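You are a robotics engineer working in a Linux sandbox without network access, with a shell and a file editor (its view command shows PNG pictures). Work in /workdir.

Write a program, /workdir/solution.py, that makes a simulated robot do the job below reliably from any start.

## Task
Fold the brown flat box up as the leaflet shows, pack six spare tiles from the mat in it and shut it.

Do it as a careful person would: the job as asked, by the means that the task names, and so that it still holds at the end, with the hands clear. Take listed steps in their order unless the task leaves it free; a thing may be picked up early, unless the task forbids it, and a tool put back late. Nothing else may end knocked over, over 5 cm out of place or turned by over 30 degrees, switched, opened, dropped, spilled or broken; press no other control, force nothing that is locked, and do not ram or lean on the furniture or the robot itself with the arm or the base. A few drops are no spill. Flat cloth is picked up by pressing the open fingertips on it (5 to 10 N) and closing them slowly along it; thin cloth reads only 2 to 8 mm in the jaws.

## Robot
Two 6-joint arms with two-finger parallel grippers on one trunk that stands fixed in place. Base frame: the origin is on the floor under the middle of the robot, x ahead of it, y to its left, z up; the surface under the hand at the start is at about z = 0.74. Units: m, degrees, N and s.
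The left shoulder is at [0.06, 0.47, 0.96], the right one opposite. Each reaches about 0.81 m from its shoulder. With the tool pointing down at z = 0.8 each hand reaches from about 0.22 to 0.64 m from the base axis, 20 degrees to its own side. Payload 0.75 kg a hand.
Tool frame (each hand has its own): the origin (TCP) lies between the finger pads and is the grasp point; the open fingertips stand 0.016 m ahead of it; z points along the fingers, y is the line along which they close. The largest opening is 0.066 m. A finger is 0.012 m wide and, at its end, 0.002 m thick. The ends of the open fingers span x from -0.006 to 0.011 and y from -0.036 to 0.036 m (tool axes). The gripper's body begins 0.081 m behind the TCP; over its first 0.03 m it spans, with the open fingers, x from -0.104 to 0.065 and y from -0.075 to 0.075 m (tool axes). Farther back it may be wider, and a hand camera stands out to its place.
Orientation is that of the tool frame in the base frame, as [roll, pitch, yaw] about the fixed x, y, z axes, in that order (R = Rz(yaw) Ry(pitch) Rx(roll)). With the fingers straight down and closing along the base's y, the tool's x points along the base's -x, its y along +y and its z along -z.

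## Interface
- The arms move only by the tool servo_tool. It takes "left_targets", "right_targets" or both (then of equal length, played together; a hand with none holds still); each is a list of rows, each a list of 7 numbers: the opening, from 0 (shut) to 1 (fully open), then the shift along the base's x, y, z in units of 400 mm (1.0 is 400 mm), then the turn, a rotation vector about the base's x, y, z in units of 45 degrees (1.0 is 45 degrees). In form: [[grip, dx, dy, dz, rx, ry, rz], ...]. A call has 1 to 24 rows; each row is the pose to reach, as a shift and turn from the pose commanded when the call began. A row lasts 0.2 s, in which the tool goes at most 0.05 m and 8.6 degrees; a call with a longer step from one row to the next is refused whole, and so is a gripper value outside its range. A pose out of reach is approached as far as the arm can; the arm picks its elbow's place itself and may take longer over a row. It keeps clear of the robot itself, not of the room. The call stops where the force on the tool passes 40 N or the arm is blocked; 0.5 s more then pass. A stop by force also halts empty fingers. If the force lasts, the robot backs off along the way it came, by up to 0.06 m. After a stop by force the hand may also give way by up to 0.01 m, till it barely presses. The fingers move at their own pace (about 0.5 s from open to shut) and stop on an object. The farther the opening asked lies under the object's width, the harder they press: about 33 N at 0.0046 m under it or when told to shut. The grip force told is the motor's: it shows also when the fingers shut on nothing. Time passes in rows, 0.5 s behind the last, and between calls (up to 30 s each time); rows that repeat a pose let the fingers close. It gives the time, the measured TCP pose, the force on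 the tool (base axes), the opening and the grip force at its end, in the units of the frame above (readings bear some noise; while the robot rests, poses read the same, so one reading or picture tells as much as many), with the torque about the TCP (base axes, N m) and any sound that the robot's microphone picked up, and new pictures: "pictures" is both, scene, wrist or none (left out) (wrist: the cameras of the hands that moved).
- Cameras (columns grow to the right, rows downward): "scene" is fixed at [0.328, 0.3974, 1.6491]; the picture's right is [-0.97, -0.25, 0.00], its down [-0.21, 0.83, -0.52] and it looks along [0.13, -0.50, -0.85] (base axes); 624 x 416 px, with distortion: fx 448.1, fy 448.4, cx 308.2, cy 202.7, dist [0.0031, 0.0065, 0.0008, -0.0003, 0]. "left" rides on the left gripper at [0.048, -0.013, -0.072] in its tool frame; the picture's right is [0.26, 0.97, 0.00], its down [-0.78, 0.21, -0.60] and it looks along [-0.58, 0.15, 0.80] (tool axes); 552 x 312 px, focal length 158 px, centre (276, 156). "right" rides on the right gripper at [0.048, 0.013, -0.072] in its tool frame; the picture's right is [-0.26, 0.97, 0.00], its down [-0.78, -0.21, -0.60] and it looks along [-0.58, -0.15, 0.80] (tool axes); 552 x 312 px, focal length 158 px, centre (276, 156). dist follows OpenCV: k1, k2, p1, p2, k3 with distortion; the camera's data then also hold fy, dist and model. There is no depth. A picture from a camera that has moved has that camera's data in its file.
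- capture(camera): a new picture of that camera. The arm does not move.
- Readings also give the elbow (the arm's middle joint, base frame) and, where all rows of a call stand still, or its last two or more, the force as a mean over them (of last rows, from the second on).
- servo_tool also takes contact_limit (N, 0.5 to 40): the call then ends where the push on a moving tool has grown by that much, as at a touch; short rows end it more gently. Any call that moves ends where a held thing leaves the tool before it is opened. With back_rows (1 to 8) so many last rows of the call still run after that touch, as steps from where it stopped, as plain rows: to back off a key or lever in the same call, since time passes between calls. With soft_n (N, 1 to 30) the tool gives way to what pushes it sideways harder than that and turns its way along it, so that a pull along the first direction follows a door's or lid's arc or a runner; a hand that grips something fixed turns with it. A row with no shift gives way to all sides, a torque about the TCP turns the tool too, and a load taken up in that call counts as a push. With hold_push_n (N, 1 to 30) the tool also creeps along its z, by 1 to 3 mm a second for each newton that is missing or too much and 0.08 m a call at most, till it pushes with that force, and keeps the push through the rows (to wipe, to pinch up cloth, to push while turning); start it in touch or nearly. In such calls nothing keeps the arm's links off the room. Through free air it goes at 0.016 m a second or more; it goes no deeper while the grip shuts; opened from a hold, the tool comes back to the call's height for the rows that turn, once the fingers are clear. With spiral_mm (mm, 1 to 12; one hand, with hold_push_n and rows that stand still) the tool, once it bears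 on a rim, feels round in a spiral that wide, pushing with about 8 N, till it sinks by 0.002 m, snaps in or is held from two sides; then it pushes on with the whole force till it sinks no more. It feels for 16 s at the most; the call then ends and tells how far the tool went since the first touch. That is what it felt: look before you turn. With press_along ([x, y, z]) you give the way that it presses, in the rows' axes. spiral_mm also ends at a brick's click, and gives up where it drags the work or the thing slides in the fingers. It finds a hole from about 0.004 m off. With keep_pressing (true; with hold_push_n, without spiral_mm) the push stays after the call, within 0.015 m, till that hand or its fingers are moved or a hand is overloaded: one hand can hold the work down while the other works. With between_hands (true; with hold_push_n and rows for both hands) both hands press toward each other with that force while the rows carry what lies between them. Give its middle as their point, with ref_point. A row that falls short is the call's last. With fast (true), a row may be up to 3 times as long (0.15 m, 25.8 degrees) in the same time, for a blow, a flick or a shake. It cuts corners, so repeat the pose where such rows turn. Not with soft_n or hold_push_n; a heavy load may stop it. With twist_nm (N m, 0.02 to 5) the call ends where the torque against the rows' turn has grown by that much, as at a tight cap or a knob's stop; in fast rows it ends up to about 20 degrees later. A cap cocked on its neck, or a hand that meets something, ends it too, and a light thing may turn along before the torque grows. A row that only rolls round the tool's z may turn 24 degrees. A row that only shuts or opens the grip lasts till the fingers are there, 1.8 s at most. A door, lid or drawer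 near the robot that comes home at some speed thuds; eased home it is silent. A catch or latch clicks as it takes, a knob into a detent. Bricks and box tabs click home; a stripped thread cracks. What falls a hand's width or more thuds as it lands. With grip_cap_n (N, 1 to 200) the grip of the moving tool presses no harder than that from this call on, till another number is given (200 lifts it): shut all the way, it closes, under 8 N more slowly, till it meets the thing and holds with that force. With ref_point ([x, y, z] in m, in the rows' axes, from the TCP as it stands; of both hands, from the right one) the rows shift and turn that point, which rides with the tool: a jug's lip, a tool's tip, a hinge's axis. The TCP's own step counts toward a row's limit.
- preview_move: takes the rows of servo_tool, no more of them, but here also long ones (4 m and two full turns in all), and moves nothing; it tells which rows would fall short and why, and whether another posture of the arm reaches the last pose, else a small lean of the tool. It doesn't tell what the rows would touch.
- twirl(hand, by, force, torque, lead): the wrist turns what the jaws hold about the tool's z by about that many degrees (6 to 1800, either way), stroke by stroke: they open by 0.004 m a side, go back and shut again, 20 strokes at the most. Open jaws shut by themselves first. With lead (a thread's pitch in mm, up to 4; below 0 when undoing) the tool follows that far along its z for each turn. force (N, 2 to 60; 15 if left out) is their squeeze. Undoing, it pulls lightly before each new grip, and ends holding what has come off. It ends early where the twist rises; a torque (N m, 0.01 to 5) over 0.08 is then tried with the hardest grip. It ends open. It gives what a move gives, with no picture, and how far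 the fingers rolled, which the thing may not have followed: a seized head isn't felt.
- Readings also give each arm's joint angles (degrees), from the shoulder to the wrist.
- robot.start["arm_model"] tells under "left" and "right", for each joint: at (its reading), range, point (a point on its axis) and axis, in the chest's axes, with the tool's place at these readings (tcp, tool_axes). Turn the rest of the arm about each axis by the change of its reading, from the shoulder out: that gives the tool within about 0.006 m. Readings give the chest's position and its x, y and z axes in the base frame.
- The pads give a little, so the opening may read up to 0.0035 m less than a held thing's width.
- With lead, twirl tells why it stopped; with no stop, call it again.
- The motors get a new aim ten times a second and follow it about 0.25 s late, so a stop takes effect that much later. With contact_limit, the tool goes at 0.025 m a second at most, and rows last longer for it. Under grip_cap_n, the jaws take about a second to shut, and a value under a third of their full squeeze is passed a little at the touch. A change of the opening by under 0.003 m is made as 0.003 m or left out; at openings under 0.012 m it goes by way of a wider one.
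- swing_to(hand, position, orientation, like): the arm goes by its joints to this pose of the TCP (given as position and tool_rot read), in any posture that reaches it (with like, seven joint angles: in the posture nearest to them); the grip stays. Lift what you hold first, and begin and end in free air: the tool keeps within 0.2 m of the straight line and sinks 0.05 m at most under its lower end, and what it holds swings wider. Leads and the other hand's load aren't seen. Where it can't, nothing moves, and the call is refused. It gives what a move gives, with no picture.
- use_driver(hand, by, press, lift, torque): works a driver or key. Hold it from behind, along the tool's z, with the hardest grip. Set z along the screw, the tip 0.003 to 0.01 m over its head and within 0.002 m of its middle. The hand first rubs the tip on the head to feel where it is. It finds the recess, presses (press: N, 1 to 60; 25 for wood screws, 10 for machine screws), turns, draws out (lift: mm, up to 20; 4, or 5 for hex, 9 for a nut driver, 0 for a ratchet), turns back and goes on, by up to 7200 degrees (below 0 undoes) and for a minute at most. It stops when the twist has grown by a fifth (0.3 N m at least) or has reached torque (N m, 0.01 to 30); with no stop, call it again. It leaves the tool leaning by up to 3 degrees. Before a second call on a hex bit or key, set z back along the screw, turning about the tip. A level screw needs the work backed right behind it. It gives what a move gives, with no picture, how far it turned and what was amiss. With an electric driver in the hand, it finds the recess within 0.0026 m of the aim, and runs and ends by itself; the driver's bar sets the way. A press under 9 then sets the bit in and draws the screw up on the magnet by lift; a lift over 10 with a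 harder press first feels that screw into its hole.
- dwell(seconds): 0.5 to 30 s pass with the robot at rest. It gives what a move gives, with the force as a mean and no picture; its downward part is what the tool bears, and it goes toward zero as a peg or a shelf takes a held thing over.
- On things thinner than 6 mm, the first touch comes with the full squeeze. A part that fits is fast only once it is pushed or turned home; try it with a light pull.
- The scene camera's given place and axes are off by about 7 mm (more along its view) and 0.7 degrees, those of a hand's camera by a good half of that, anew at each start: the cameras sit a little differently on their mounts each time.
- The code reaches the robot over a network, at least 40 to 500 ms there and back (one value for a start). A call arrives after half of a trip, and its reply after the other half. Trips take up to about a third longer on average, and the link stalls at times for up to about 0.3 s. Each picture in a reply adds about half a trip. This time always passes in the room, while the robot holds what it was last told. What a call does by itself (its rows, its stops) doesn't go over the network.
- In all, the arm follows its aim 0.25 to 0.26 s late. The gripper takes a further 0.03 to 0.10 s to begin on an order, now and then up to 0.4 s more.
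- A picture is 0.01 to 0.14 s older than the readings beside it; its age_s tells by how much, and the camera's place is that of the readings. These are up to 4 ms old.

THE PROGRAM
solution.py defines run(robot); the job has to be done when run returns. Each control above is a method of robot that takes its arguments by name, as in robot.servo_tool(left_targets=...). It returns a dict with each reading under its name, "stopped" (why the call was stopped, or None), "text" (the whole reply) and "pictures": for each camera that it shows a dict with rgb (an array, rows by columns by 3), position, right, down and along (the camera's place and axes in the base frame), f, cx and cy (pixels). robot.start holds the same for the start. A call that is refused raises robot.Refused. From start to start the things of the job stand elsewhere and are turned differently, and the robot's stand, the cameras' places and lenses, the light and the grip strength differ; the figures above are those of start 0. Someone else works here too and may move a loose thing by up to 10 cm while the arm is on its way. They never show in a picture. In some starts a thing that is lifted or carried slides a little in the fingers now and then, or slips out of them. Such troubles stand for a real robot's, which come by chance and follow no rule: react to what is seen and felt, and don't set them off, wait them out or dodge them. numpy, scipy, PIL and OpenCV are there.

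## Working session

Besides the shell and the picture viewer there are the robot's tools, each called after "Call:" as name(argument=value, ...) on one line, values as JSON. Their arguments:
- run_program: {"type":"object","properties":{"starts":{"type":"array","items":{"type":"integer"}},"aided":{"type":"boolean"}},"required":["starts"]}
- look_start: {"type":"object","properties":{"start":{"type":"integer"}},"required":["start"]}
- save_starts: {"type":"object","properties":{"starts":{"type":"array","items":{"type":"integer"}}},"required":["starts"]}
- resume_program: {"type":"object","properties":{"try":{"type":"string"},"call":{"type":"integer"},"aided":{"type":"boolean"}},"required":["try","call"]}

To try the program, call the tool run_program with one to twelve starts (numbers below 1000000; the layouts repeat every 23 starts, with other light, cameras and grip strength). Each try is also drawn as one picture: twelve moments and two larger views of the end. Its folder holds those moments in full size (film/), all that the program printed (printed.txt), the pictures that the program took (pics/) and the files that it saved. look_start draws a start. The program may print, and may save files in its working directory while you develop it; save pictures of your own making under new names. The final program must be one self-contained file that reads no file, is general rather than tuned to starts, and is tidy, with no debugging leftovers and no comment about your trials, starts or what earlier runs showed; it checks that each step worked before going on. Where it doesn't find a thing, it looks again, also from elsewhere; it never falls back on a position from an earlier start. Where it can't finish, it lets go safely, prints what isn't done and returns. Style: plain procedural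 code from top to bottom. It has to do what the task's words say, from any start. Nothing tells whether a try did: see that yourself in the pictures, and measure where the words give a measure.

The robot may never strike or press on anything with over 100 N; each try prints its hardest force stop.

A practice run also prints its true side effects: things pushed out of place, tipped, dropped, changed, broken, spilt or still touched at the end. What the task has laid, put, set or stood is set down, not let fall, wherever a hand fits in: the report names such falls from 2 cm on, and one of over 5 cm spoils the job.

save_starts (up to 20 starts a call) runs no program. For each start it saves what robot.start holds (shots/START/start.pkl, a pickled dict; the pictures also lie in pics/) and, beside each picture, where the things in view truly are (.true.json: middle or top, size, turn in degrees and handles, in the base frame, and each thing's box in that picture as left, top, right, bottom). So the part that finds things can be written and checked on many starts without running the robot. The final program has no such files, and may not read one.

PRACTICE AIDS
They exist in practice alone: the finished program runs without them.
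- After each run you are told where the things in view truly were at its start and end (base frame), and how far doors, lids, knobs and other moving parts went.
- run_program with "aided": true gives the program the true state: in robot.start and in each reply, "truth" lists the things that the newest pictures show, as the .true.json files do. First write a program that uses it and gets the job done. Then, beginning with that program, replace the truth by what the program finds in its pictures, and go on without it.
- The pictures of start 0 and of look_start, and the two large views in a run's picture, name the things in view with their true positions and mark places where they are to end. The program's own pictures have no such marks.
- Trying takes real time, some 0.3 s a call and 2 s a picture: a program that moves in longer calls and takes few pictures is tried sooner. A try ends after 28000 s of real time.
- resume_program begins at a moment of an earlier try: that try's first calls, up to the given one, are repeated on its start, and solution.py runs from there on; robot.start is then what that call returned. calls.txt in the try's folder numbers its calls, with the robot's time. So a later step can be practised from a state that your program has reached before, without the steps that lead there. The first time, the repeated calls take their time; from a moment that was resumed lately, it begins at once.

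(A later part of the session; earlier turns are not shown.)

```bash
cd /workdir && ls && wc -l src/*.py exp.py exp_full.py && cat mk.sh && cat exp.py && cat exp_full.py
```

```text
__pycache__
b1.py
b2.py
b2.sh
b3.py
bench.py
brief.sh
c_job_old.py
d5.pkl
dbg.py
ed.py
exp.py
exp_full.py
exp_main.py
exp_ratchet.py
fits.py
forces.py
geo0.py
kin.py
lib0.py
logio.py
m1.py
m1a.txt
m2.py
m3.py
m4.py
m5.py
ma.pkl
mb.pkl
mk.sh
model0.py
off.py
pics
runs
scan.py
scan2.py
scan3.py
scan4.py
scan5.py
scan6.py
set1.pkl
sheet.py
shots
solution.py
src
src_bak_071
src_bak_078
src_bak_079
src_bak_086
src_bak_089
src_bak_091
start0
t1.py
t10.py
t11.py
t12.py
t13.py
t14.py
t15.py
t16.py
t2.py
t3.py
t4.py
t5.py
t6.py
t7.py
t8.py
t9.py
tools.py
tr.py
v
vis.py
   257 src/a_vis.py
   568 src/b_rig.py
   584 src/c_job.py
   204 src/d_tiles.py
   109 src/dev.py
   185 src/e_lid.py
    85 src/f_run.py
    15 exp.py
     2 exp_full.py
  2009 total
cd /workdir; cat src/[a-z]_*.py src/dev.py ${1:-exp.py} > solution.py; python3 -c "import solution"
import os
START=int(os.getcwd().split('start')[-1]) if 'start' in os.getcwd() else 0
TRIES=6
PLAN={0:[],1:[None,(-10,-60),None,None,(20,-78),None],2:[None,None,None,(10,-52),None,(40,5),None],3:[]}[START%4]
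def SABOTAGE(rig,hand,pick,lay):
    if hand=='left' or not PLAN or lay[2,3]>TABLE+32: return
    s=PLAN.pop(0); print('SABOTAGE',s)
    if s is None: return
    T=lay.copy(); T[:2,3]=apply(box_pose(rig),[*s,0])[:2]
    glide(rig,{hand:[(moved(U,[0,0,55]),0) for U in (pick,T)]})
    rig.carrying=False
    go(rig,hand,aimed_pose(rig,hand),66,rest=3); go(rig,hand,moved(aimed_pose(rig,hand),[0,0,40]))
    raise Unfinished('sabotage')
def experiment(rig):
    steps(rig)
def experiment(rig):
    steps(rig)
```

```bash
cd /workdir && cat src/a_vis.py
```

```text
import cv2
import numpy as np
from scipy.ndimage import gaussian_filter1d
from scipy.spatial.transform import Rotation

MM = 0.001
THICK = 3.0


def turn(vector):
    return Rotation.from_rotvec(np.radians(vector)).as_matrix()


def frame(place=(0, 0, 0), axes=None):
    T = np.eye(4)
    T[:3, 3] = place
    if axes is not None:
        T[:3, :3] = axes
    return T


def apply(T, points):
    return np.asarray(points) @ T[:3, :3].T + T[:3, 3]


def mirrored(half):
    return half + [(-x, y) for x, y in half[::-1]]


# name: parent, hinge point, hinge axis, outline (mm, on the flat blank)
PANELS = {
    'base': (None, None, None, mirrored([(101.5, -74), (101.5, 74)])),
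    'front': ('base', (0, -74), (-1, 0), mirrored([(101.5, -117.2), (101.5, -74)])),
    'rim': ('front', (0, -117.2), (-1, 0), mirrored([(97.5, -124), (97.5, -117.2)])),
    'inner': ('rim', (0, -124), (-1, 0), mirrored([(95.5, -165), (97.5, -124)])),
    'back': ('base', (0, 74), (1, 0), mirrored([(101.5, 74), (101.5, 117.3)])),
    'lid': ('back', (0, 117.3), (1, 0), mirrored([(96.9, 117.3), (96.9, 255.3)])),
    'tuck': ('lid', (0, 255.3), (1, 0), mirrored([(93, 255.3), (81, 289.5)])),
}
for _s, _n in ((1, 'R'), (-1, 'L')):
    for _k, _p, _at, _ax, _o in (
            ('side', 'base', (101.5, 0), (0, -_s), [(101.5, -70.7), (145, -70.7), (145, 70.7), (101.5, 70.7)]),
            ('fear', 'side' + _n, (124, -70.7), (-1, 0), [(104.7, -125), (133, -125), (142, -107), (142, -70.7), (104.7, -70.7)]),
            ('bear', 'side' + _n, (124, 70.7), (1, 0), [(105, 70.7), (143.5, 70.7), (143.5, 101), (133, 120.5), (105, 120.5)]),
            ('wing', 'lid', (96.9, 186), (0, -_s), [(96.9, 123), (105, 126.5), (115, 137), (124.5, 152), (130, 163), (130, 235), (96.9, 249)])):
        PANELS[_k + _n] = (_p, (_s * _at[0], _at[1]), _ax, [(_s * x, y) for x, y in _o][::_s])
NAMES = list(PANELS)


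def panel_frames(angles):
    """Each panel's frame in the box frame (mm; origin on the table under the middle of the base)."""
    out = {}
    for name, (parent, at, axis, _) in PANELS.items():
        if parent is None:
            out[name] = frame((0, 0, THICK / 2))
        else:
            R = turn(np.array([*axis, 0.0]) * angles.get(name, 0.0))
            out[name] = out[parent] @ frame(np.array([*at, 0]) - R @ [*at, 0], R)
    return out


def on_hinge(name, point):
    parent, at, axis, outline = PANELS[name]
    if parent is None:
        return False
    along = np.array(outline) @ axis
    off = (np.array(outline) - at) @ (axis[1], -axis[0])
    span = along[np.abs(off) < 0.1]
    return abs((point - at) @ (axis[1], -axis[0])) < 0.1 and span.min() <= point @ axis <= span.max()


def build_pieces(length=14.0):
    rows = []
    for index, (name, (parent, at, axis, outline)) in enumerate(PANELS.items()):
        corners = np.array(outline, float)
        for a, b in zip(corners, np.roll(corners, -1, 0)):
            size = np.linalg.norm(b - a)
            count = int(round(size / length))
            for k in range(count):
                middle = a + (b - a) * (k + 0.5) / count
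                if any(on_hinge(c, middle) for c in PANELS if PANELS[c][0] == name):
                    continue
                way = (b - a) / size
                rows.append([index, on_hinge(name, middle), *middle, *way, 0.4 * size / count])
    return np.array(rows)


PIECES = build_pieces()


def project(picture, local):
    """Pixels of points given in the camera's frame."""
    depth = np.maximum(local[..., 2], 1e-3)
    x, y = local[..., 0] / depth, local[..., 1] / depth
    if picture.get('dist') is not None:
        k1, k2, p1, p2, k3 = picture['dist']
        r = np.minimum(x * x + y * y, 2.0)
        s = 1 + k1 * r + k2 * r * r + k3 * r ** 3
        x, y = x * s + 2 * p1 * x * y + p2 * (r + 2 * x * x), y * s + p1 * (r + 2 * y * y) + 2 * p2 * x * y
    return np.stack([picture['cx'] + picture['f'] * x, picture['cy'] + picture.get('fy', picture['f']) * y], -1) - 0.5


def camera_frame(picture):
    axes = Rotation.from_matrix(np.c_[picture['right'], picture['down'], picture['along']]).as_matrix()
    return frame(np.array(picture['position']) / MM, axes)


def clear_of_robot(picture):
    """Where the picture shows something other than the black robot."""
    soft = cv2.GaussianBlur(picture['rgb'].astype(np.float32), (0, 0), 1.2) + 3
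    grey, warmth = soft.mean(2), np.log(soft[..., 0] / soft[..., 2])
    dark = (grey < 0.45 * np.percentile(grey, 85)) & (warmth < min(np.median(warmth[grey < np.percentile(grey, 12)]), 0.45) + 0.2)
    block = np.ones((7, 7), np.uint8)
    return cv2.dilate(cv2.morphologyEx(dark.astype(np.uint8), cv2.MORPH_OPEN, block), block) == 0


def redness(picture):
    """About 0.45 on tiles, -0.3 on the mat and 0 elsewhere; then where the picture is clear of the robot."""
    L = np.log(cv2.GaussianBlur(picture['rgb'].astype(np.float32), (0, 0), 0.8) + 12)
    red, clear = L[..., 0] - 1.5 * L[..., 1] + 0.5 * L[..., 2], clear_of_robot(picture)
    return np.dstack([red - np.median(red[clear]), clear]).astype(np.float32)


def prepare(picture):
    """Log colours, then where neither the robot nor a tile is in the way."""
    red = redness(picture)
    tiles = cv2.morphologyEx((red[..., 0] > 0.25).astype(np.uint8), cv2.MORPH_OPEN, np.ones((3, 3), np.uint8))
    return np.dstack([np.log(picture['rgb'] + 10.0), red[..., 1] * (cv2.dilate(tiles, np.ones((7, 7), np.uint8)) == 0)]).astype(np.float32)


def hidden(points, eye, frames):
    """Which points (box frame) lie behind a panel as seen from the eye."""
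    out = np.zeros(len(points), bool)
    for name, T in frames.items():
        back = np.linalg.inv(T)
        p, e = apply(back, points), apply(back, eye)
        crossing = (p[:, 2] * e[2] < 0) & (np.abs(p[:, 2]) > 2.2)
        hit = p[:, :2] + (e[:2] - p[:, :2]) * (p[:, 2] / np.where(crossing, p[:, 2] - e[2], 1))[:, None]
        corners = np.array(PANELS[name][3], float)
        ways = np.roll(corners, -1, 0) - corners
        ways /= np.linalg.norm(ways, axis=1)[:, None]
        inside = ways[:, 0] * (hit[:, None, 1] - corners[:, 1]) - ways[:, 1] * (hit[:, None, 0] - corners[:, 0])
        out |= crossing & (inside > -2).all(1)
    return out


def piece_places(frames):
    """Each piece's middle, its way and its panel's normal in the box frame."""
    T = np.array([frames[n] for n in NAMES])[PIECES[:, 0].astype(int)]
    return np.einsum('nij,nj->ni', T[:, :3, :2], PIECES[:, 2:4]) + T[:, :3, 3], np.einsum('nij,nj->ni', T[:, :3, :2], PIECES[:, 4:6]), T[:, :3, 2]


def line_evidence(picture, image, view, angles, panels, reach):
    """For each visible piece of a crease or edge: how much the picture looks like it, at offsets across it."""
    frames = panel_frames(angles)
    eye = np.linalg.inv(view)[:3, 3]
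    index, crease, flat = PIECES[:, 0].astype(int), PIECES[:, 1] > 0, np.pad(PIECES[:, 2:4], ((0, 0), (0, 1)))
    middle, way, up = piece_places(frames)
    outward = np.cross(way, up)
    sight = eye - middle
    distance = np.linalg.norm(sight, axis=1)
    sight /= distance[:, None]
    facing = np.sign((sight * up).sum(1))
    pixels = lambda p: project(picture, apply(view, p))
    centre = pixels(middle)
    along = pixels(middle + way) - centre
    across = along[:, ::-1] * (1, -1) / np.maximum(np.linalg.norm(along, axis=1), 1e-9)[:, None]
    spread = ((pixels(middle + outward) - centre) * across).sum(1)
    across *= np.where(spread < 0, -1, 1)[:, None]
    spread = np.abs(spread)
    rim = np.abs(((pixels(middle + up) - centre) * across).sum(1)) * THICK * ((sight * outward).sum(1) > 0)
    band = ~crease & (rim > 0.8)
    flat[:, 2] = np.where(band, 0, facing * THICK / 2)
    middle = middle + up * flat[:, 2:]
    centre = pixels(middle)
    depth = apply(view, middle)[:, 2]
    height, width = image.shape[:2]
    keep = ((depth > 15) & (centre[:, 0] > 3) & (centre[:, 0] < width - 4) & (centre[:, 1] > 3) & (centre[:, 1] < height - 4)
            & ~hidden(middle, eye, frames) & np.isin(NAMES, panels)[index] & (band | (spread > 0.25)))
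    step = np.maximum(0.5, 0.5 * picture['f'] / np.maximum(depth, 15))
    half = int(reach / 0.5) + 12
    offsets = np.arange(-half, half + 1)
    grid = (centre[keep, None, None] + along[keep, None, None] * (PIECES[keep, 6, None] * np.linspace(-1, 1, 9))[:, None, :, None]
            + across[keep, None, None] * (step[keep, None] * offsets)[:, :, None, None]).astype(np.float32)
    if not keep.any():
        return None
    strips = cv2.remap(image, grid.reshape(len(grid), -1, 2), None, cv2.INTER_LINEAR).reshape(len(grid), -1, 9, 4)
    bent = np.array([abs(angles.get(n, 0)) > 12 for n in NAMES])[index]
    scores = []
    for samples, is_crease, is_bent, is_band, px, wide, thick in zip(strips, crease[keep], bent[keep], band[keep], step[keep], spread[keep], rim[keep]):
        strip, grain = samples.mean(1), samples[..., :3].mean(2).std(1)
        grey = strip[:, :3].mean(1)
        sigma = max(0.9 / px, 1.0)
        score = np.linalg.norm(gaussian_filter1d(strip[:, :3], sigma, axis=0, order=1), axis=1) * sigma / 0.08
        if is_crease:
            sigma = max(1.9 * wide, 1.0) / px
            score = np.maximum(gaussian_filter1d(grey, sigma, order=2, truncate=6) * sigma ** 2 / 0.02, is_bent * 0.6 * score)
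        elif is_band:
            sigma = max(0.5 * thick, 0.8) / px
            score = gaussian_filter1d(grey - 1.5 * grain, sigma, order=2, truncate=6) * sigma ** 2 / 0.1
        seen = cv2.erode(strip[:, 3:], np.ones((2 * int(2 * sigma) + 1, 1), np.uint8))[:, 0] > 0.99
        score = np.maximum(score, 0)
        scores.append(np.where(seen, score / np.sqrt(1 + score ** 2), np.nan))
    return dict(index=index[keep], flat=flat[keep], centre=centre[keep], across=across[keep], step=step[keep],
                score=np.array(scores), offsets=offsets, crease=crease[keep], band=band[keep])


def piece_offsets(picture, view, angles, found):
    frames = panel_frames(angles)
    T = np.array([view @ frames[n] for n in NAMES])[found['index']]
    local = np.einsum('nij,nj->ni', T[:, :3, :3], found['flat']) + T[:, :3, 3]
    return ((project(picture, local) - found['centre']) * found['across']).sum(1) / found['step']


def fit_lines(picture, image, model, panels, covariance, reach=24.0):
    """The parameters (prior: zero mean, this covariance) at which model(parameters) = (view, angles) suits the picture best."""
    count = len(covariance)
    prior = np.linalg.inv(covariance)
    x = np.zeros(count)
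    rng = np.random.default_rng(0)
    for stage, span in enumerate((reach, min(reach, 10.0), 4.0)):
        found = line_evidence(picture, image, *model(x), panels, span)
        if found is None:
            return None
        steps = 0.02 * np.sqrt(np.diag(covariance))
        J = np.array([piece_offsets(picture, *model(x + e), found) / e.sum() for e in np.diag(steps)]).T
        offsets, seen = found['offsets'], ~np.isnan(found['score'])
        score = np.where(seen, found['score'], 0.15)
        rows = np.arange(len(J))
        tries = np.zeros((1, count))
        for blur in ((7, 5, 3, 2), (4, 2.5, 1.5), (1.5, 1))[stage]:
            smooth = gaussian_filter1d(score, blur, axis=1, mode='constant', cval=0.15)
            smooth = smooth - gaussian_filter1d(score, 3 * blur + 4, axis=1, mode='constant', cval=0.15) * 0.7
            local = np.linalg.inv(prior + J.T @ J / len(J) * count / (2.0 * blur) ** 2)
            if stage == 0 and len(tries) == 1:
                tries = rng.multivariate_normal(-x, 1.5 * covariance, 4000)
            for _ in range(3):
                tries = np.vstack([tries, tries[rng.integers(len(tries), size=1200)]
                                   + rng.multivariate_normal(np.zeros(count), local, 1200) * rng.uniform(0.2, 1, (1200, 1))])
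                at = np.clip(np.rint(tries @ J.T).astype(int) - offsets[0], 0, len(offsets) - 1)
                value = smooth[rows, at].sum(1) - 0.12 * np.einsum('ni,ij,nj->n', tries + x, prior, tries + x)
                tries = tries[np.argsort(-value)[:40 if stage == 0 else 12]]
        dx = tries[0]
        if stage == 2:
            for width in (3, 2.5, 2, 2):
                belief = np.where(seen, score, 0) ** 4 * np.exp(-0.5 * ((offsets - (J @ dx)[:, None]) / width) ** 2)
                mass = belief.sum(1)
                peak = (belief * offsets).sum(1) / (mass + 1e-9)
                weight = mass / (mass + 0.15) / 1.5 ** 2
                information = (J.T * weight) @ J
                dx = np.linalg.solve(prior + information, (J.T * weight) @ peak - prior @ x)
        x = x + dx
    at = np.clip(np.rint(J @ dx).astype(int) - offsets[0], 0, len(offsets) - 1)
    usable = seen[rows, at]
    return dict(x=x, information=information, spread=np.linalg.inv(prior + information), used=int(usable.sum()),
                quality=float(score[rows, at][usable].mean()) if usable.any() else 0.0, found=found, hit=np.where(usable, score[rows, at], np.nan),
                residual=(peak - J @ dx), weight=weight)
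```

```bash
cd /workdir && cat src/b_rig.py
```

```text
# ---------------------------------------------------------------- arms
import re
from types import SimpleNamespace

HANDS = ('left', 'right')
JOINTS = [0, 1, 3, 4, 5, 6]
FULL_GAP = 66.0
TABLE = 740.0
TIP = np.array([2.8, 0, 16.0])
DOWN = np.diag([-1.0, 1, -1])
# How far the tool trails its command: per joint by friction, by the hand's weight and by chance, then a fixed offset.
TRAIL = {'left': [0.18, 1.35, 0.55, 0.17, 0.22, 0.17, 0, -0.2, -0.1, -0.7, 0, 0] + [0] * 6 + [0, 0, -5, -0.4, 0.9, 0],
         'right': [0.2, 1.05, 0.5, 0.2, 0.25, 0.3, 0, -0.3, -0.1, -0.65, 0, 0] + [0] * 6 + [0, 0, -11, 1.3, 0.9, 0]}
TRAIL_SPREAD = np.array([0.04, 0.15, 0.08, 0.05, 0.05, 0.06, 0, 0.2, 0.2, 0.2, 0.4, 0] + [0.08, 0.2, 0.25, 0.2, 0.2, 0.2] + [1.5, 1.5, 4, 0.3, 0.3, 0.3])
CHANCE, OFFSET = np.arange(12, 18), np.arange(18, 24)
OFFSET_AFTER_STOP = {'left': [-1.5, 2.5, -14, -1.3, 0.2, 0], 'right': [-3, -2.5, -7, -0.8, 0.1, 0]}
PLATFORM = (180.0, 840.0)
HULL = np.array([(x * w, y * h, z) for x in (-1, 1) for y in (-1, 1) for w, h, z in ((5, 36, 16), (22, 56, -25), (22, 62, -70), (35, 75, -100), (40, 40, -190))]
                + [(-104, y, z) for y in (-25, 25) for z in (-85, -125)])
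STIFFNESS = np.array([200, 220, 250, 40, 80, 12.0])


class Unfinished(Exception):
    pass


def rotvec(R):
    return np.degrees(Rotation.from_matrix(R).as_rotvec())


def unit(v):
    v = np.asarray(v, float)
    return v / np.linalg.norm(v)


def difference(A, B):
    """Shift and turn that take pose B to pose A."""
    return np.r_[A[:3, 3] - B[:3, 3], rotvec(A[:3, :3] @ B[:3, :3].T)]


def moved(T, step):
    step = np.r_[step, 0, 0, 0]
    return frame(T[:3, 3] + step[:3], turn(step[3:6]) @ T[:3, :3])


def forward(arm, q):
    """The tool's pose, the Jacobian (per radian) and the joints' places."""
    R, t, points, axes = np.eye(3), np.zeros(3), [], []
    for point, axis, spin in zip(arm.points, arm.axes, turn(arm.axes * (q - arm.at)[:, None])):
        points.append(R @ point + t)
        axes.append(R @ axis)
        t, R = t + R @ (point - spin @ point), R @ spin
    T = frame(t, R) @ arm.tool
    points, axes = np.array(points), np.array(axes)
    return T, np.vstack([np.cross(axes, T[:3, 3] - points).T, axes.T]), points


def inverse(arm, T, q, rounds=25):
    """Joint angles near q for this pose, and by how many mm they miss it."""
    weight = np.array([1, 1, 1, 200, 200, 200.0])
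    for _ in range(rounds):
        now, J, _ = forward(arm, q)
        miss = difference(T, now) * [1, 1, 1, *np.radians(weight[3:])]
        if np.abs(miss).max() < 0.01:
            break
        J = J * weight[:, None]
        step = np.linalg.solve(J.T @ J + 10 * np.eye(6), J.T @ miss)
        q = np.clip(q + np.degrees(step * min(1, 0.5 / np.abs(step).max())), *arm.limits.T)
    return q, np.linalg.norm(miss)


def posture(arm, T):
    """Elbow-up joint angles for this pose, and by how many mm they miss it."""
    reach = T[:3, 3] - 190 * T[:3, 2] - arm.points[1]
    swing = np.degrees(np.arctan2(-np.sign(arm.points[1][1]) * reach[1], reach[0]))
    best = None
    for roll in (0, 120, -120):
        q, miss = inverse(arm, T, np.array([swing, 35, 90, 0, 55, roll]), 40)
        miss += max(0, abs(q[3]) - 120)
        if best is None or miss < best[1]:
            best = q, miss
        if miss < 0.1:
            break
    return best


def read_pose(reply, hand):
    return frame(np.array(reply[hand + '_position']) / MM, Rotation.from_euler('xyz', reply[hand + '_tool_rot'], degrees=True).as_matrix())


def take_reply(rig, reply):
    rig.reply = reply
    rig.clicks += str(reply.get('heard')).count('click')
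    for hand, arm in rig.arms.items():
        arm.read = read_pose(reply, hand)
        q = inverse(arm, arm.read, np.array(reply[hand + '_joint angles'])[JOINTS], 3)[0]
        change = q - getattr(arm, 'q', q)
        arm.q, arm.change, arm.gap = q, change, reply[hand + '_finger_gap'] / MM
        arm.force = np.array(reply[hand + '_force'])
        kept = np.exp(-np.linalg.norm(change * [1, 1, 1, 1, 1, 0.5]) / 25)
        drift(rig.state, rig.cov, SLOT[hand, 'play'], kept, PLAY)
        drift(arm.trail, arm.trail_cov, CHANCE, kept, TRAIL_SPREAD[CHANCE])


def true_joints(rig, hand, state=None):
    state = rig.state if state is None else state
    return rig.arms[hand].q + state[SLOT[hand, 'joints']] + state[SLOT[hand, 'play']]


def true_pose(rig, hand, state=None):
    return forward(rig.arms[hand], true_joints(rig, hand, state))[0]


# ---------------------------------------------------------------- what is known about the box and the robot's errors
FOLDS = NAMES[1:]
UNKNOWN = 30.0
PLAY = np.array([0.12, 0.15, 0.15, 0.3, 0.35, 0.3])
SLOT = {'box': np.arange(6), 'folds': 6 + np.arange(len(FOLDS))}
for _key in [(_h, _k) for _h in HANDS for _k in ('joints', 'play', 'mount')] + [('scene', 'mount')]:
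    SLOT[_key] = max(_v.max() for _v in SLOT.values()) + 1 + np.arange(6)
SLOT.update({_n: 6 + _i for _i, _n in enumerate(FOLDS)})


def drift(state, cov, slot, kept, spread):
    state[slot] *= kept
    cov[slot] *= kept
    cov[:, slot] *= kept
    cov[slot, slot] += (1 - kept ** 2) * np.square(spread)


def believe(rig, name, value, spread):
    drift(rig.state, rig.cov, SLOT[name], 0.0, spread)
    rig.state[SLOT[name]] = value


def unsure(rig, name):
    """Whether a panel's angle, or that of one that carries it, is too loosely known to look for its lines."""
    return name != 'base' and (rig.cov[SLOT[name], SLOT[name]] >= UNKNOWN ** 2 - 1 or unsure(rig, PANELS[name][0]))


def doubt(rig, name, spread):
    rig.cov[SLOT[name], SLOT[name]] += np.square(spread)


def box_pose(rig, state=None):
    b = (rig.state if state is None else state)[SLOT['box']]
    return frame(b[:3], turn([b[3], b[4], 0]) @ turn([0, 0, b[5]]))


def fold_angles(rig):
    return dict(zip(FOLDS, rig.state[SLOT['folds']]))


def set_up(robot):
    start = robot.start
    size = SLOT['scene', 'mount'][-1] + 1
    rig = SimpleNamespace(robot=robot, arms={}, state=np.zeros(size), cov=np.zeros((size, size)), mounts={}, carrying=False, clicks=0, packed=[], shapes=[{}])
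    chest = frame(np.array(start['chest position']) / MM, Rotation.from_matrix(np.array(start['chest axes']).T).as_matrix())
    for hand in HANDS:
        model = start['arm_model'][hand]
        axes = np.array(model['axis'])[JOINTS] @ chest[:3, :3].T
        rig.arms[hand] = SimpleNamespace(
            at=np.array(model['at'])[JOINTS], limits=np.array(model['range'])[JOINTS],
            points=apply(chest, np.array(model['point'])[JOINTS] / MM), axes=axes / np.linalg.norm(axes, axis=1)[:, None],
            tool=chest @ frame(np.array(model['tcp']) / MM, Rotation.from_matrix(np.array(model['tool_axes']).T).as_matrix()),
            command=read_pose(start, hand), grip=min(FULL_GAP, start[hand + '_finger_gap'] / MM), lag=np.zeros(6), view=None,
            trail=np.array(TRAIL[hand], float), trail_cov=np.diag(TRAIL_SPREAD ** 2))
        believe(rig, (hand, 'joints'), 0, [0.6, 0.6, 0.6, 2, 2, 2.5])
        believe(rig, (hand, 'play'), 0, PLAY)
        believe(rig, (hand, 'mount'), 0, [3.5, 3.5, 3.5, 0.3, 0.3, 0.3])
        rig.mounts[hand] = np.linalg.inv(read_pose(start, hand)) @ camera_frame(start['pictures'][hand])
    rig.mounts['scene'] = camera_frame(start['pictures']['scene'])
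    believe(rig, ('scene', 'mount'), 0, [7, 7, 12, 0.6, 0.6, 0.6])
    believe(rig, 'folds', 0, 0.01)
    believe(rig, 'box', [*WORK[:2], TABLE, 0, 0, 0], 0.01)
    take_reply(rig, start)
    for arm in rig.arms.values():
        arm.aim = arm.q
    return rig


def camera_pose(rig, camera, state=None):
    state = rig.state if state is None else state
    mount = moved(rig.mounts[camera], state[SLOT[camera, 'mount']])
    return mount if camera == 'scene' else true_pose(rig, camera, state) @ mount


def update(rig, H, x, spread):
    """Take in that H @ state has turned out to be off by x, with this remaining covariance."""
    before = H @ rig.cov @ H.T + 1e-9 * np.eye(len(H))
    gain = np.linalg.solve(before, H @ rig.cov).T
    rig.state += gain @ x
    rig.cov -= gain @ (before - spread) @ gain.T
    rig.cov = (rig.cov + rig.cov.T) / 2


def finger_outline(gap):
    """Points on the outline of the fingers' ends as a hand camera sees them, and the outline's way there."""
    back = np.linspace(2, 26, 9)[:, None]
    edges = [([7.54, gap / 2 + 2.66, 16.2] + back * [0.21, 0.4, -1], [0.21, 0.4, -1]),
             ([-1.91, gap / 2, 16.2] + back * [-0.35, 0.09, -1], [0.35, -0.09, 1]),
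             (np.linspace([0, gap / 2, 16.2], [5.5, gap / 2, 16.2], 4), [1, 0, 0])]
    points = np.vstack([p for p, _ in edges])
    ways = np.vstack([np.tile(w, (len(p), 1)) for p, w in edges])
    return np.vstack([points, points * [1, -1, 1]]), np.vstack([ways, ways * [-1, 1, -1]])


def sample(image, pixels):
    grid = pixels.astype(np.float32).reshape(len(pixels), -1, 2)
    return cv2.remap(image, grid, None, cv2.INTER_LINEAR).reshape(pixels.shape[:-1] + image.shape[2:])


def see_fingers(rig, hand, picture):
    """Finds how the hand camera sits, from the outline of the open fingers."""
    slot = SLOT[hand, 'mount']
    points, ways = finger_outline(rig.arms[hand].gap)
    pixels = lambda x, p=points: project(picture, apply(np.linalg.inv(moved(rig.mounts[hand], rig.state[slot] + x)), p))
    along = pixels(0, points + ways) - pixels(0)
    inward = along[:, ::-1] * [-1, 1] / np.linalg.norm(along, axis=1)[:, None]
    grey = cv2.GaussianBlur(picture['rgb'].astype(np.float32).mean(2), (0, 0), 0.7)
    soft = cv2.GaussianBlur(np.log(grey + 10), (0, 0), 1.3)
    shifts = np.stack(np.meshgrid(np.arange(-25, 26), np.arange(-25, 26)), -1).reshape(-1, 1, 2)
    guesses = [pixels(np.r_[rig.mounts[hand][:3, 2] * d, 0, 0, 0]) + shifts for d in range(-12, 13, 3)]
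    values = [np.minimum(sample(soft, g - 2 * inward) - sample(soft, g + 2 * inward), 0.7).mean(1) for g in guesses]
    level, shift = np.unravel_index(np.argmax(values), np.shape(values))
    if values[level][shift] < 0.3:
        return False
    guess, x = guesses[level][shift], np.zeros(6)
    prior = np.linalg.inv(rig.cov[np.ix_(slot, slot)])
    offsets = np.arange(-5, 5.1, 0.25)
    for first in (True, False, False):
        slope = -np.gradient(sample(grey, guess[:, None] + inward[:, None] * offsets[:, None]), axis=1)
        peak = np.maximum(slope - 0.5 * slope.max(1, keepdims=True), 0)
        edge = guess + inward * ((peak * offsets).sum(1) / (peak.sum(1) + 1e-9))[:, None]
        clear = slope.max(1) > 3
        for k in range(6):
            miss = ((edge - pixels(x)) * inward).sum(1)
            J = np.array([((pixels(x + 0.01 * e) - pixels(x)) * inward).sum(1) / 0.01 for e in np.eye(6)]).T
            weight = clear / 0.4 ** 2 / (1 if first and k == 0 else 1 + (miss / 0.5) ** 2)
            spread = np.linalg.inv(prior + (J.T * weight) @ J)
            x = x + spread @ ((J.T * weight) @ miss - prior @ x)
        guess = pixels(x)
    if (clear & (np.abs(miss) < 0.6)).mean() < 0.7:
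        return False
    update(rig, np.eye(len(rig.state))[slot], x, spread)
    return True


def see_box(rig, camera, picture, least, tested):
    """Fits the box's pose and fold angles to a picture. Returns how much of the picture that explains, or None if it does not suit.
    The lines of tested panels have to be sharp to count, as a shadow's edge may pass for one."""
    seen_from = lambda state: np.linalg.inv(box_pose(rig, state)) @ camera_pose(rig, camera, state)
    eye = seen_from(rig.state)
    panels = [name for name in NAMES if not unsure(rig, name)]
    loose = [name for name in panels[1:] if rig.cov[SLOT[name], SLOT[name]] > 0.05]
    H = np.zeros((6 + len(loose), len(rig.state)))
    own = [SLOT[camera, part] for part in (('mount',) if camera == 'scene' else ('joints', 'play', 'mount'))]
    for k in np.concatenate([SLOT['box']] + own):
        H[:6, k] = difference(seen_from(rig.state + 0.01 * np.eye(len(rig.state))[k]), eye) / 0.01
    for row, name in enumerate(loose):
        H[6 + row, SLOT[name]] = 1
    angles = fold_angles(rig)

    def model(x):
        return np.linalg.inv(moved(eye, x[:6])), {**angles, **{name: angles[name] + d for name, d in zip(loose, x[6:])}}

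    if 'prepared' not in picture:
        picture['prepared'] = prepare(picture)
    fit = fit_lines(picture, picture['prepared'], model, panels, H @ rig.cov @ H.T + 1e-6 * np.eye(len(H)))
    rig.fit = fit and (fit['used'], fit['quality'])  #dev
    if fit is None or fit['used'] < 12 or fit['quality'] < least:
        return None
    update(rig, H, fit['x'], fit['spread'])
    return np.nansum(fit['hit'] - least + 0.2 - 0.4 * np.isin(NAMES, tested)[fit['found']['index']])


def best_of(rig, guesses, pictures, least=0.5, tested=()):
    """Tries each guess, a dict of what to believe, on the pictures and keeps the one that explains most.
    Returns all that suit, as (merit, state, covariance)."""
    before, trials = (rig.state, rig.cov), []
    for guess in guesses:
        rig.state, rig.cov = before[0].copy(), before[1].copy()
        for name, belief in guess.items():
            believe(rig, name, *belief)
        merit = sum(see_box(rig, camera, picture, least, tested) or 0 for camera, picture in pictures.items())
        if merit:
            trials.append((merit, rig.state, rig.cov))
        DEBUG.append((merit, rig.state, rig.fit))  #dev
    _, rig.state, rig.cov = max(trials, key=lambda trial: trial[0], default=(0, *before))
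    return trials


def from_above(rig, camera, picture, image, xs, ys, height):
    """The image laid on a level grid: rows go along x, columns along y."""
    X, Y = np.meshgrid(xs, ys, indexing='ij')
    local = apply(np.linalg.inv(camera_pose(rig, camera)), np.dstack([X, Y, np.full(X.shape, TABLE + height)]))
    pixels = np.where(local[..., 2:] > 20, np.clip(project(picture, local), -9, 9999), -9)
    return cv2.remap(image, pixels.astype(np.float32), None, cv2.INTER_LINEAR)


def detail(values, valid, fine, coarse):
    blur = lambda sigma: cv2.GaussianBlur(values * valid, (0, 0), sigma) / (cv2.GaussianBlur(valid, (0, 0), sigma) + 1e-6)
    return (blur(fine) - blur(coarse)) * valid


def likely_spots(rig, camera, picture, middle, reach, yaws, step=2.5, count=3):
    """Where the box may be, as (x, y, yaw): its shape and lines are matched to the picture laid on the table."""
    half = int(340 / step)
    xs, ys = (c + step * np.arange(-int(reach / step) - half, int(reach / step) + half + 1) for c in middle)
    top = from_above(rig, camera, picture, prepare(picture), xs, ys, THICK)
    valid = (top[..., 3] > 0.99).astype(np.float32)
    warm = np.clip(detail(top[..., 0] - top[..., 2], valid, 1, 7) / 0.05, -1, 1)
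    dark = np.clip(-detail(top[..., :3].mean(2), valid, 0.8, 2.5) / 0.025, -1, 1)
    eye, scores = camera_pose(rig, camera)[:3, 3] - [*middle, TABLE + THICK], []
    for yaw in yaws:
        shape, lines = np.zeros((2, 2 * half + 1, 2 * half + 1), np.float32)
        for name, T in panel_frames(fold_angles(rig)).items():
            corners = apply(frame(axes=turn([0, 0, yaw])) @ T, np.pad(PANELS[name][3], ((0, 0), (0, 1))))
            shadow = eye[:2] + (corners - eye)[:, :2] * eye[2] / (eye[2] - corners[:, 2:])
            outline = np.rint(shadow[:, ::-1] / step + half).astype(np.int32)
            cv2.fillPoly(shape, [outline], 1)
            cv2.polylines(lines, [outline], True, 1)
        everywhere = np.ones_like(shape)
        scores.append(cv2.matchTemplate(warm, detail(shape, everywhere, 1, 7), cv2.TM_CCORR)
                      + 3 * cv2.matchTemplate(dark, detail(lines, everywhere, 1.2, 3.5), cv2.TM_CCORR))
    scores, spots = np.array(scores), []
    for _ in range(count):
        k, i, j = np.unravel_index(scores.argmax(), scores.shape)
        spots.append((xs[i + half], ys[j + half], yaws[k]))
        scores[np.abs((yaws - yaws[k] + 180) % 360 - 180) < 8, max(0, i - 6):i + 7, max(0, j - 6):j + 7] = -np.inf
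    return spots


def look(rig, camera):
    return rig.robot.capture(camera=camera)['pictures'][camera]


# ---------------------------------------------------------------- motion
def start_afresh(rig, hand):
    """A stop makes the measured pose the commanded one, which changes the fixed offset. Returns the change."""
    arm = rig.arms[hand]
    change = OFFSET_AFTER_STOP[hand] - arm.trail[OFFSET]
    drift(arm.trail, arm.trail_cov, OFFSET, 0.0, [3, 3, 6, 1, 1, 1])
    arm.trail[OFFSET], arm.command = OFFSET_AFTER_STOP[hand], arm.read
    return np.r_[change[:3], arm.read[:3, :3] @ change[3:]]


def send(rig, rows, **options):
    """Plays rows of (commanded pose, opening in mm) for one or both hands. A card that leaves the jaws is no reason to end."""
    while any(rows.values()):
        targets, done = {}, 22
        for hand, steps in rows.items():
            arm = rig.arms[hand]
            targets[hand + '_targets'] = [[float(np.clip(gap / FULL_GAP, 0, 1)), *(difference(T, arm.command) / [400, 400, 400, 45, 45, 45]).tolist()]
                                          for T, gap in steps[:done]]
            arm.command, arm.grip = steps[:done][-1]
        reply = rig.robot.servo_tool(**targets, **options)
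        take_reply(rig, reply)
        if reply['stopped'] and 'left the tool' in reply['stopped'] and not rig.carrying:
            count = len(next(iter(rows.values())))
            done = min(count, int(re.search(r'row (\d+)', reply['stopped']).group(1))) - 1
            for hand, arm in rig.arms.items():
                steps = rows.get(hand, [(arm.command, arm.grip)] * count)[done:]
                change = start_afresh(rig, hand)
                steps = [(moved(T, change), gap) for T, gap in steps]
                way = difference(steps[0][0], arm.read)
                rows[hand] = [(moved(arm.read, way * part), steps[0][1]) for part in np.linspace(0, 1, 7)[1:-1]] + steps
        elif reply['stopped'] or 'out of reach' in reply['text']:
            for hand in (HANDS if reply['stopped'] else rows):
                start_afresh(rig, hand)
                rig.arms[hand].aim = rig.arms[hand].q
            raise Unfinished('a move was cut short: %s' % (reply['stopped'] or 'out of reach'))
        else:
            rows = {hand: steps[done:] for hand, steps in rows.items()}


def trail_terms(arm, q):
    T, J, points = forward(arm, q)
    weight = (np.cross(apply(T, (0, 0, -110)) - points, (0, 0, -0.01)) * J[3:].T).sum(1)
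    J[:3] = np.radians(J[:3])
    offset = np.eye(6)
    offset[3:, 3:] = T[:3, :3]
    return T, np.hstack([J * arm.lag, J * weight, J, offset])


def bent(T, J, force, at):
    """How far the command has to lie beyond the tool for it to push with this force at this point of it."""
    torque = np.degrees(J[:3]).T @ force + J[3:].T @ np.cross(T[:3, :3] @ at, force)
    return J @ np.degrees(torque * MM / STIFFNESS)


def learn_trail(arm):
    """After a move through free air: learns from how far the tool came to rest off its command."""
    T, H = trail_terms(arm, arm.q)
    J = H[:, CHANCE]
    noise = 0.05 + np.where(arm.change * arm.lag > 0.1, 0, 0.25 * arm.trail[:6])
    gain = np.linalg.solve(H @ arm.trail_cov @ H.T + (J * noise ** 2) @ J.T + 0.01 * np.eye(6), H @ arm.trail_cov).T
    arm.trail = arm.trail + gain @ (difference(arm.command, T) - H @ arm.trail)
    arm.trail_cov = arm.trail_cov - gain @ H @ arm.trail_cov + np.diag(np.isin(np.arange(24), CHANCE) * 0.04 ** 2)
    arm.aim = arm.q


def play(rig, paths, rest=0, push={}, **options):
    """Plays rows of (motor angles to reach, opening), commanding ahead by each joint's friction and sag."""
    rows = {}
    for hand, path in paths.items():
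        arm = rig.arms[hand]
        rows[hand] = []
        for q, gap in path:
            arm.lag = np.clip(arm.lag + (q - arm.aim) / 0.08, -1, 1)
            arm.aim = q
            T, H = trail_terms(arm, q)
            ahead = H @ arm.trail
            if hand in push:
                force, at = push[hand]
                give = bent(T, H[:, CHANCE], unit(force), at)
                parts = unit(force) @ H[:3, CHANCE] * arm.trail[:6]
                ahead += give * (np.linalg.norm(force) + (np.abs(parts).sum() - parts @ arm.lag) / (give[:3] @ unit(force)))
            rows[hand].append((moved(T, ahead), gap))
    count = len(rows[hand])
    fine = {hand: [] for hand in rows}
    for k in range(count):
        last = {hand: fine[hand][-1] if k else (rig.arms[hand].command, rig.arms[hand].grip) for hand in rows}
        steps = {hand: difference(rows[hand][k][0], last[hand][0]) for hand in rows}
        parts = int(max(np.ceil(max(np.linalg.norm(d[:3]) / (7 if push else 45), np.linalg.norm(d[3:]) / 8, 1)) for d in steps.values()))
        for hand in rows:
            fine[hand] += [(moved(last[hand][0], steps[hand] * (j + 1) / parts), rows[hand][k][1]) for j in range(parts)]
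    send(rig, {hand: steps + steps[-1:] * rest for hand, steps in fine.items()}, **options)


def joint_error(rig, hand):
    return true_joints(rig, hand) - rig.arms[hand].q


def aimed_pose(rig, hand):
    return forward(rig.arms[hand], rig.arms[hand].aim + joint_error(rig, hand))[0]


def glide(rig, keys, pace=(15, 5), **options):
    """Moves the hands on straight lines through keys: for each hand a list of (true pose, opening or None)."""
    now = {hand: (aimed_pose(rig, hand), rig.arms[hand].grip, rig.arms[hand].aim + joint_error(rig, hand)) for hand in keys}
    paths = {hand: [] for hand in keys}
    for k in range(len(next(iter(keys.values())))):
        steps = {hand: difference(keys[hand][k][0], now[hand][0]) for hand in keys}
        count = int(max(np.ceil(max(np.linalg.norm(d[:3]) / pace[0], np.linalg.norm(d[3:]) / pace[1], 1)) for d in steps.values()))
        for hand in keys:
            (T, gap, q), (goal, new_gap) = now[hand], keys[hand][k]
            new_gap = gap if new_gap is None else new_gap
            for j in range(1, count + 1):
                q, miss = inverse(rig.arms[hand], moved(T, steps[hand] * j / count), q)
                if miss > 8:
                    raise Unfinished('the %s hand cannot reach the work' % hand)
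                paths[hand].append((q - joint_error(rig, hand), gap + (new_gap - gap) * j / count))
            now[hand] = goal, new_gap, q
    play(rig, paths, **options)


def go(rig, hand, T, gap=None, **options):
    glide(rig, {hand: [(T, gap)]}, **options)


def settle(rig, hand, T, within=1.2, rounds=2):
    """In free air: corrects the command till the tool is truly at this pose."""
    arm = rig.arms[hand]
    for _ in range(rounds):
        learn_trail(arm)
        miss = difference(T, true_pose(rig, hand))
        if np.linalg.norm(miss[:3]) < within and np.linalg.norm(miss[3:]) < 0.6 * within:
            break
        go(rig, hand, T)


def strain(arm, poses, q=None):
    """How ill a path suits the arm: 0 is easy, 1 is barely possible."""
    q, miss = posture(arm, poses[0]) if q is None else inverse(arm, poses[0], q)
    worst = miss
    for A, B in zip(poses[:1] + poses, poses):
        step = difference(B, A)
        count = int(max(np.linalg.norm(step[:3]) / 40, np.linalg.norm(step[3:]) / 10)) + 1
        for k in range(1, count + 1):
            if worst > 3:
                return worst
            T = moved(A, step * k / count)
            new, miss = inverse(arm, T, q)
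            hull = apply(T, HULL)
            miss = max(miss, 1 + np.minimum(PLATFORM[0] - hull[:, 0], PLATFORM[1] - hull[:, 2]).max() / 15)
            room = np.minimum(new - arm.limits[:, 0], arm.limits[:, 1] - new)
            whirl = np.abs(new - q)[3:].max() / max(np.linalg.norm(step[3:]) / count, np.linalg.norm(step[:3]) / count / 4, 1)
            worst, q = max(worst, miss, (6 / (room + 0.1)).max(), whirl / 5), new
    return worst


# ---------------------------------------------------------------- ways through free air
FINGER = np.array([2, 12, 24, 38, 54, 72.0])
BODY = np.array([(0, y, -100, 28) for y in (-52, -25, 0, 25, 52)] + [(-45, 0, -105, 28), (-78, 0, -105, 28), (48, 0, -85, 22), (0, 0, -145, 42), (0, 0, -190, 42)])
DETOURS = ((0, 0), (0, 45), (45, 0), (45, 55), (0, 110), (80, 120), (40, 190))
LEAFLET_X = 640.0
ROOM = 22.0


def arm_balls(arm, q, gap):
    """Balls that cover the hand and the forearm: rows of x, y, z and radius."""
    T, _, points = forward(arm, q)
    fingers = [np.c_[2.8 - 0.07 * FINGER, side * (gap / 2 + 0.5 + 0.23 * np.minimum(FINGER, 45)), 16 - FINGER, 4.5 + 0.28 * FINGER] for side in (-1, 1)]
    hand = np.vstack(fingers + [BODY])
    forearm = np.linspace(apply(T, [0, 0, -190]), points[2], 5)[1:]
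    return np.vstack([np.c_[apply(T, hand[:, :3]), hand[:, 3]], np.c_[forearm, [45] * 4]])


def crowding(rig, hand, path, gap):
    """How much a path of joint angles comes too near the box, the table and what stands on it, the platform or the other arm."""
    if not len(path):
        return 0.0
    balls = np.array([arm_balls(rig.arms[hand], q, gap) for q in path])
    p, other = balls[..., :3], HANDS[hand == 'left']
    apart = [p[..., 2] - TABLE - 22, np.maximum(p[..., 0] - PLATFORM[0] + 20, p[..., 2] - PLATFORM[1] + 10), np.maximum(LEAFLET_X + ROOM - p[..., 0], p[..., 2] - 1100)]
    for ball in arm_balls(rig.arms[other], true_joints(rig, other), rig.arms[other].gap):
        apart.append(np.linalg.norm(p - ball[:3], axis=-1) - ball[3])
    for name, T in panel_frames(fold_angles(rig)).items():
        local, corners = apply(np.linalg.inv(box_pose(rig) @ T), p), np.array(PANELS[name][3], float)
        ways = np.roll(corners, -1, 0) - corners
        outward = ways[:, ::-1] * (1, -1) / np.linalg.norm(ways, axis=1)[:, None]
        beside = (local[..., :2] @ outward.T - (corners * outward).sum(1)).max(-1)
        apart.append(np.hypot(np.maximum(beside, 0), local[..., 2]))
    return float((np.maximum(0, ROOM - (np.min(apart, 0) - balls[..., 3]).min(1)) ** 2).sum())


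def by_joints(a, b):
    return np.linspace(a, b, int(np.ceil(np.abs((b - a) / [4, 4, 4, 6, 6, 7]).max())) + 1)[1:]


def detours(rig, hand, q, gap):
    """Straight ways out from a posture, back along the tool and up: each as (cost, joint angles on the way)."""
    arm = rig.arms[hand]
    T, ways = forward(arm, q)[0], []
    for back, rise in DETOURS:
        path, miss, corners = [q], 0, np.cumsum([[0, 0, 0], -back * T[:3, 2], [0, 0, rise]], 0)
        for a, b in zip(corners, corners[1:]):
            for shift in np.linspace(a, b, int(np.ceil(np.linalg.norm(b - a) / 18)) + 1)[1:]:
                new, off = inverse(arm, moved(T, shift), path[-1])
                miss = max(miss, off, np.abs(new - path[-1]).max() / 5)
                path.append(new)
        if miss < 4:
            ways.append((len(path) + 0.2 * crowding(rig, hand, path[1:], gap), path))
    return ways


def travel(rig, hand, T, gap=None):
    """Goes to a pose by the shortest way that keeps clear of things."""
    arm, error = rig.arms[hand], joint_error(rig, hand)
    gap = arm.grip if gap is None else gap
    if np.abs(difference(T, aimed_pose(rig, hand))).max() < 6:
        return go(rig, hand, T, gap) if gap != arm.grip else None
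    goal, miss = posture(arm, T)
    if miss > 8:
        raise Unfinished('the %s hand cannot reach the work' % hand)
    ins = detours(rig, hand, goal, gap)
    plans = [(a + b + len(by_joints(out[-1], into[-1])), out, into) for a, out in detours(rig, hand, arm.aim + error, arm.gap) for b, into in ins]
    best = (np.inf,)
    for cost, out, into in sorted(plans, key=lambda plan: plan[0]):
        if cost < best[0]:
            middle = by_joints(out[-1], into[-1])
            cost += 0.2 * crowding(rig, hand, middle[:-1], gap)
            best = min(best, (cost, [(q, arm.grip) for q in out[1:]] + [(q, gap) for q in (*middle, *into[-2::-1], goal)]), key=lambda plan: plan[0])
    play(rig, {hand: [(q - error, opening) for q, opening in best[1]]})
    settle(rig, hand, T)
```

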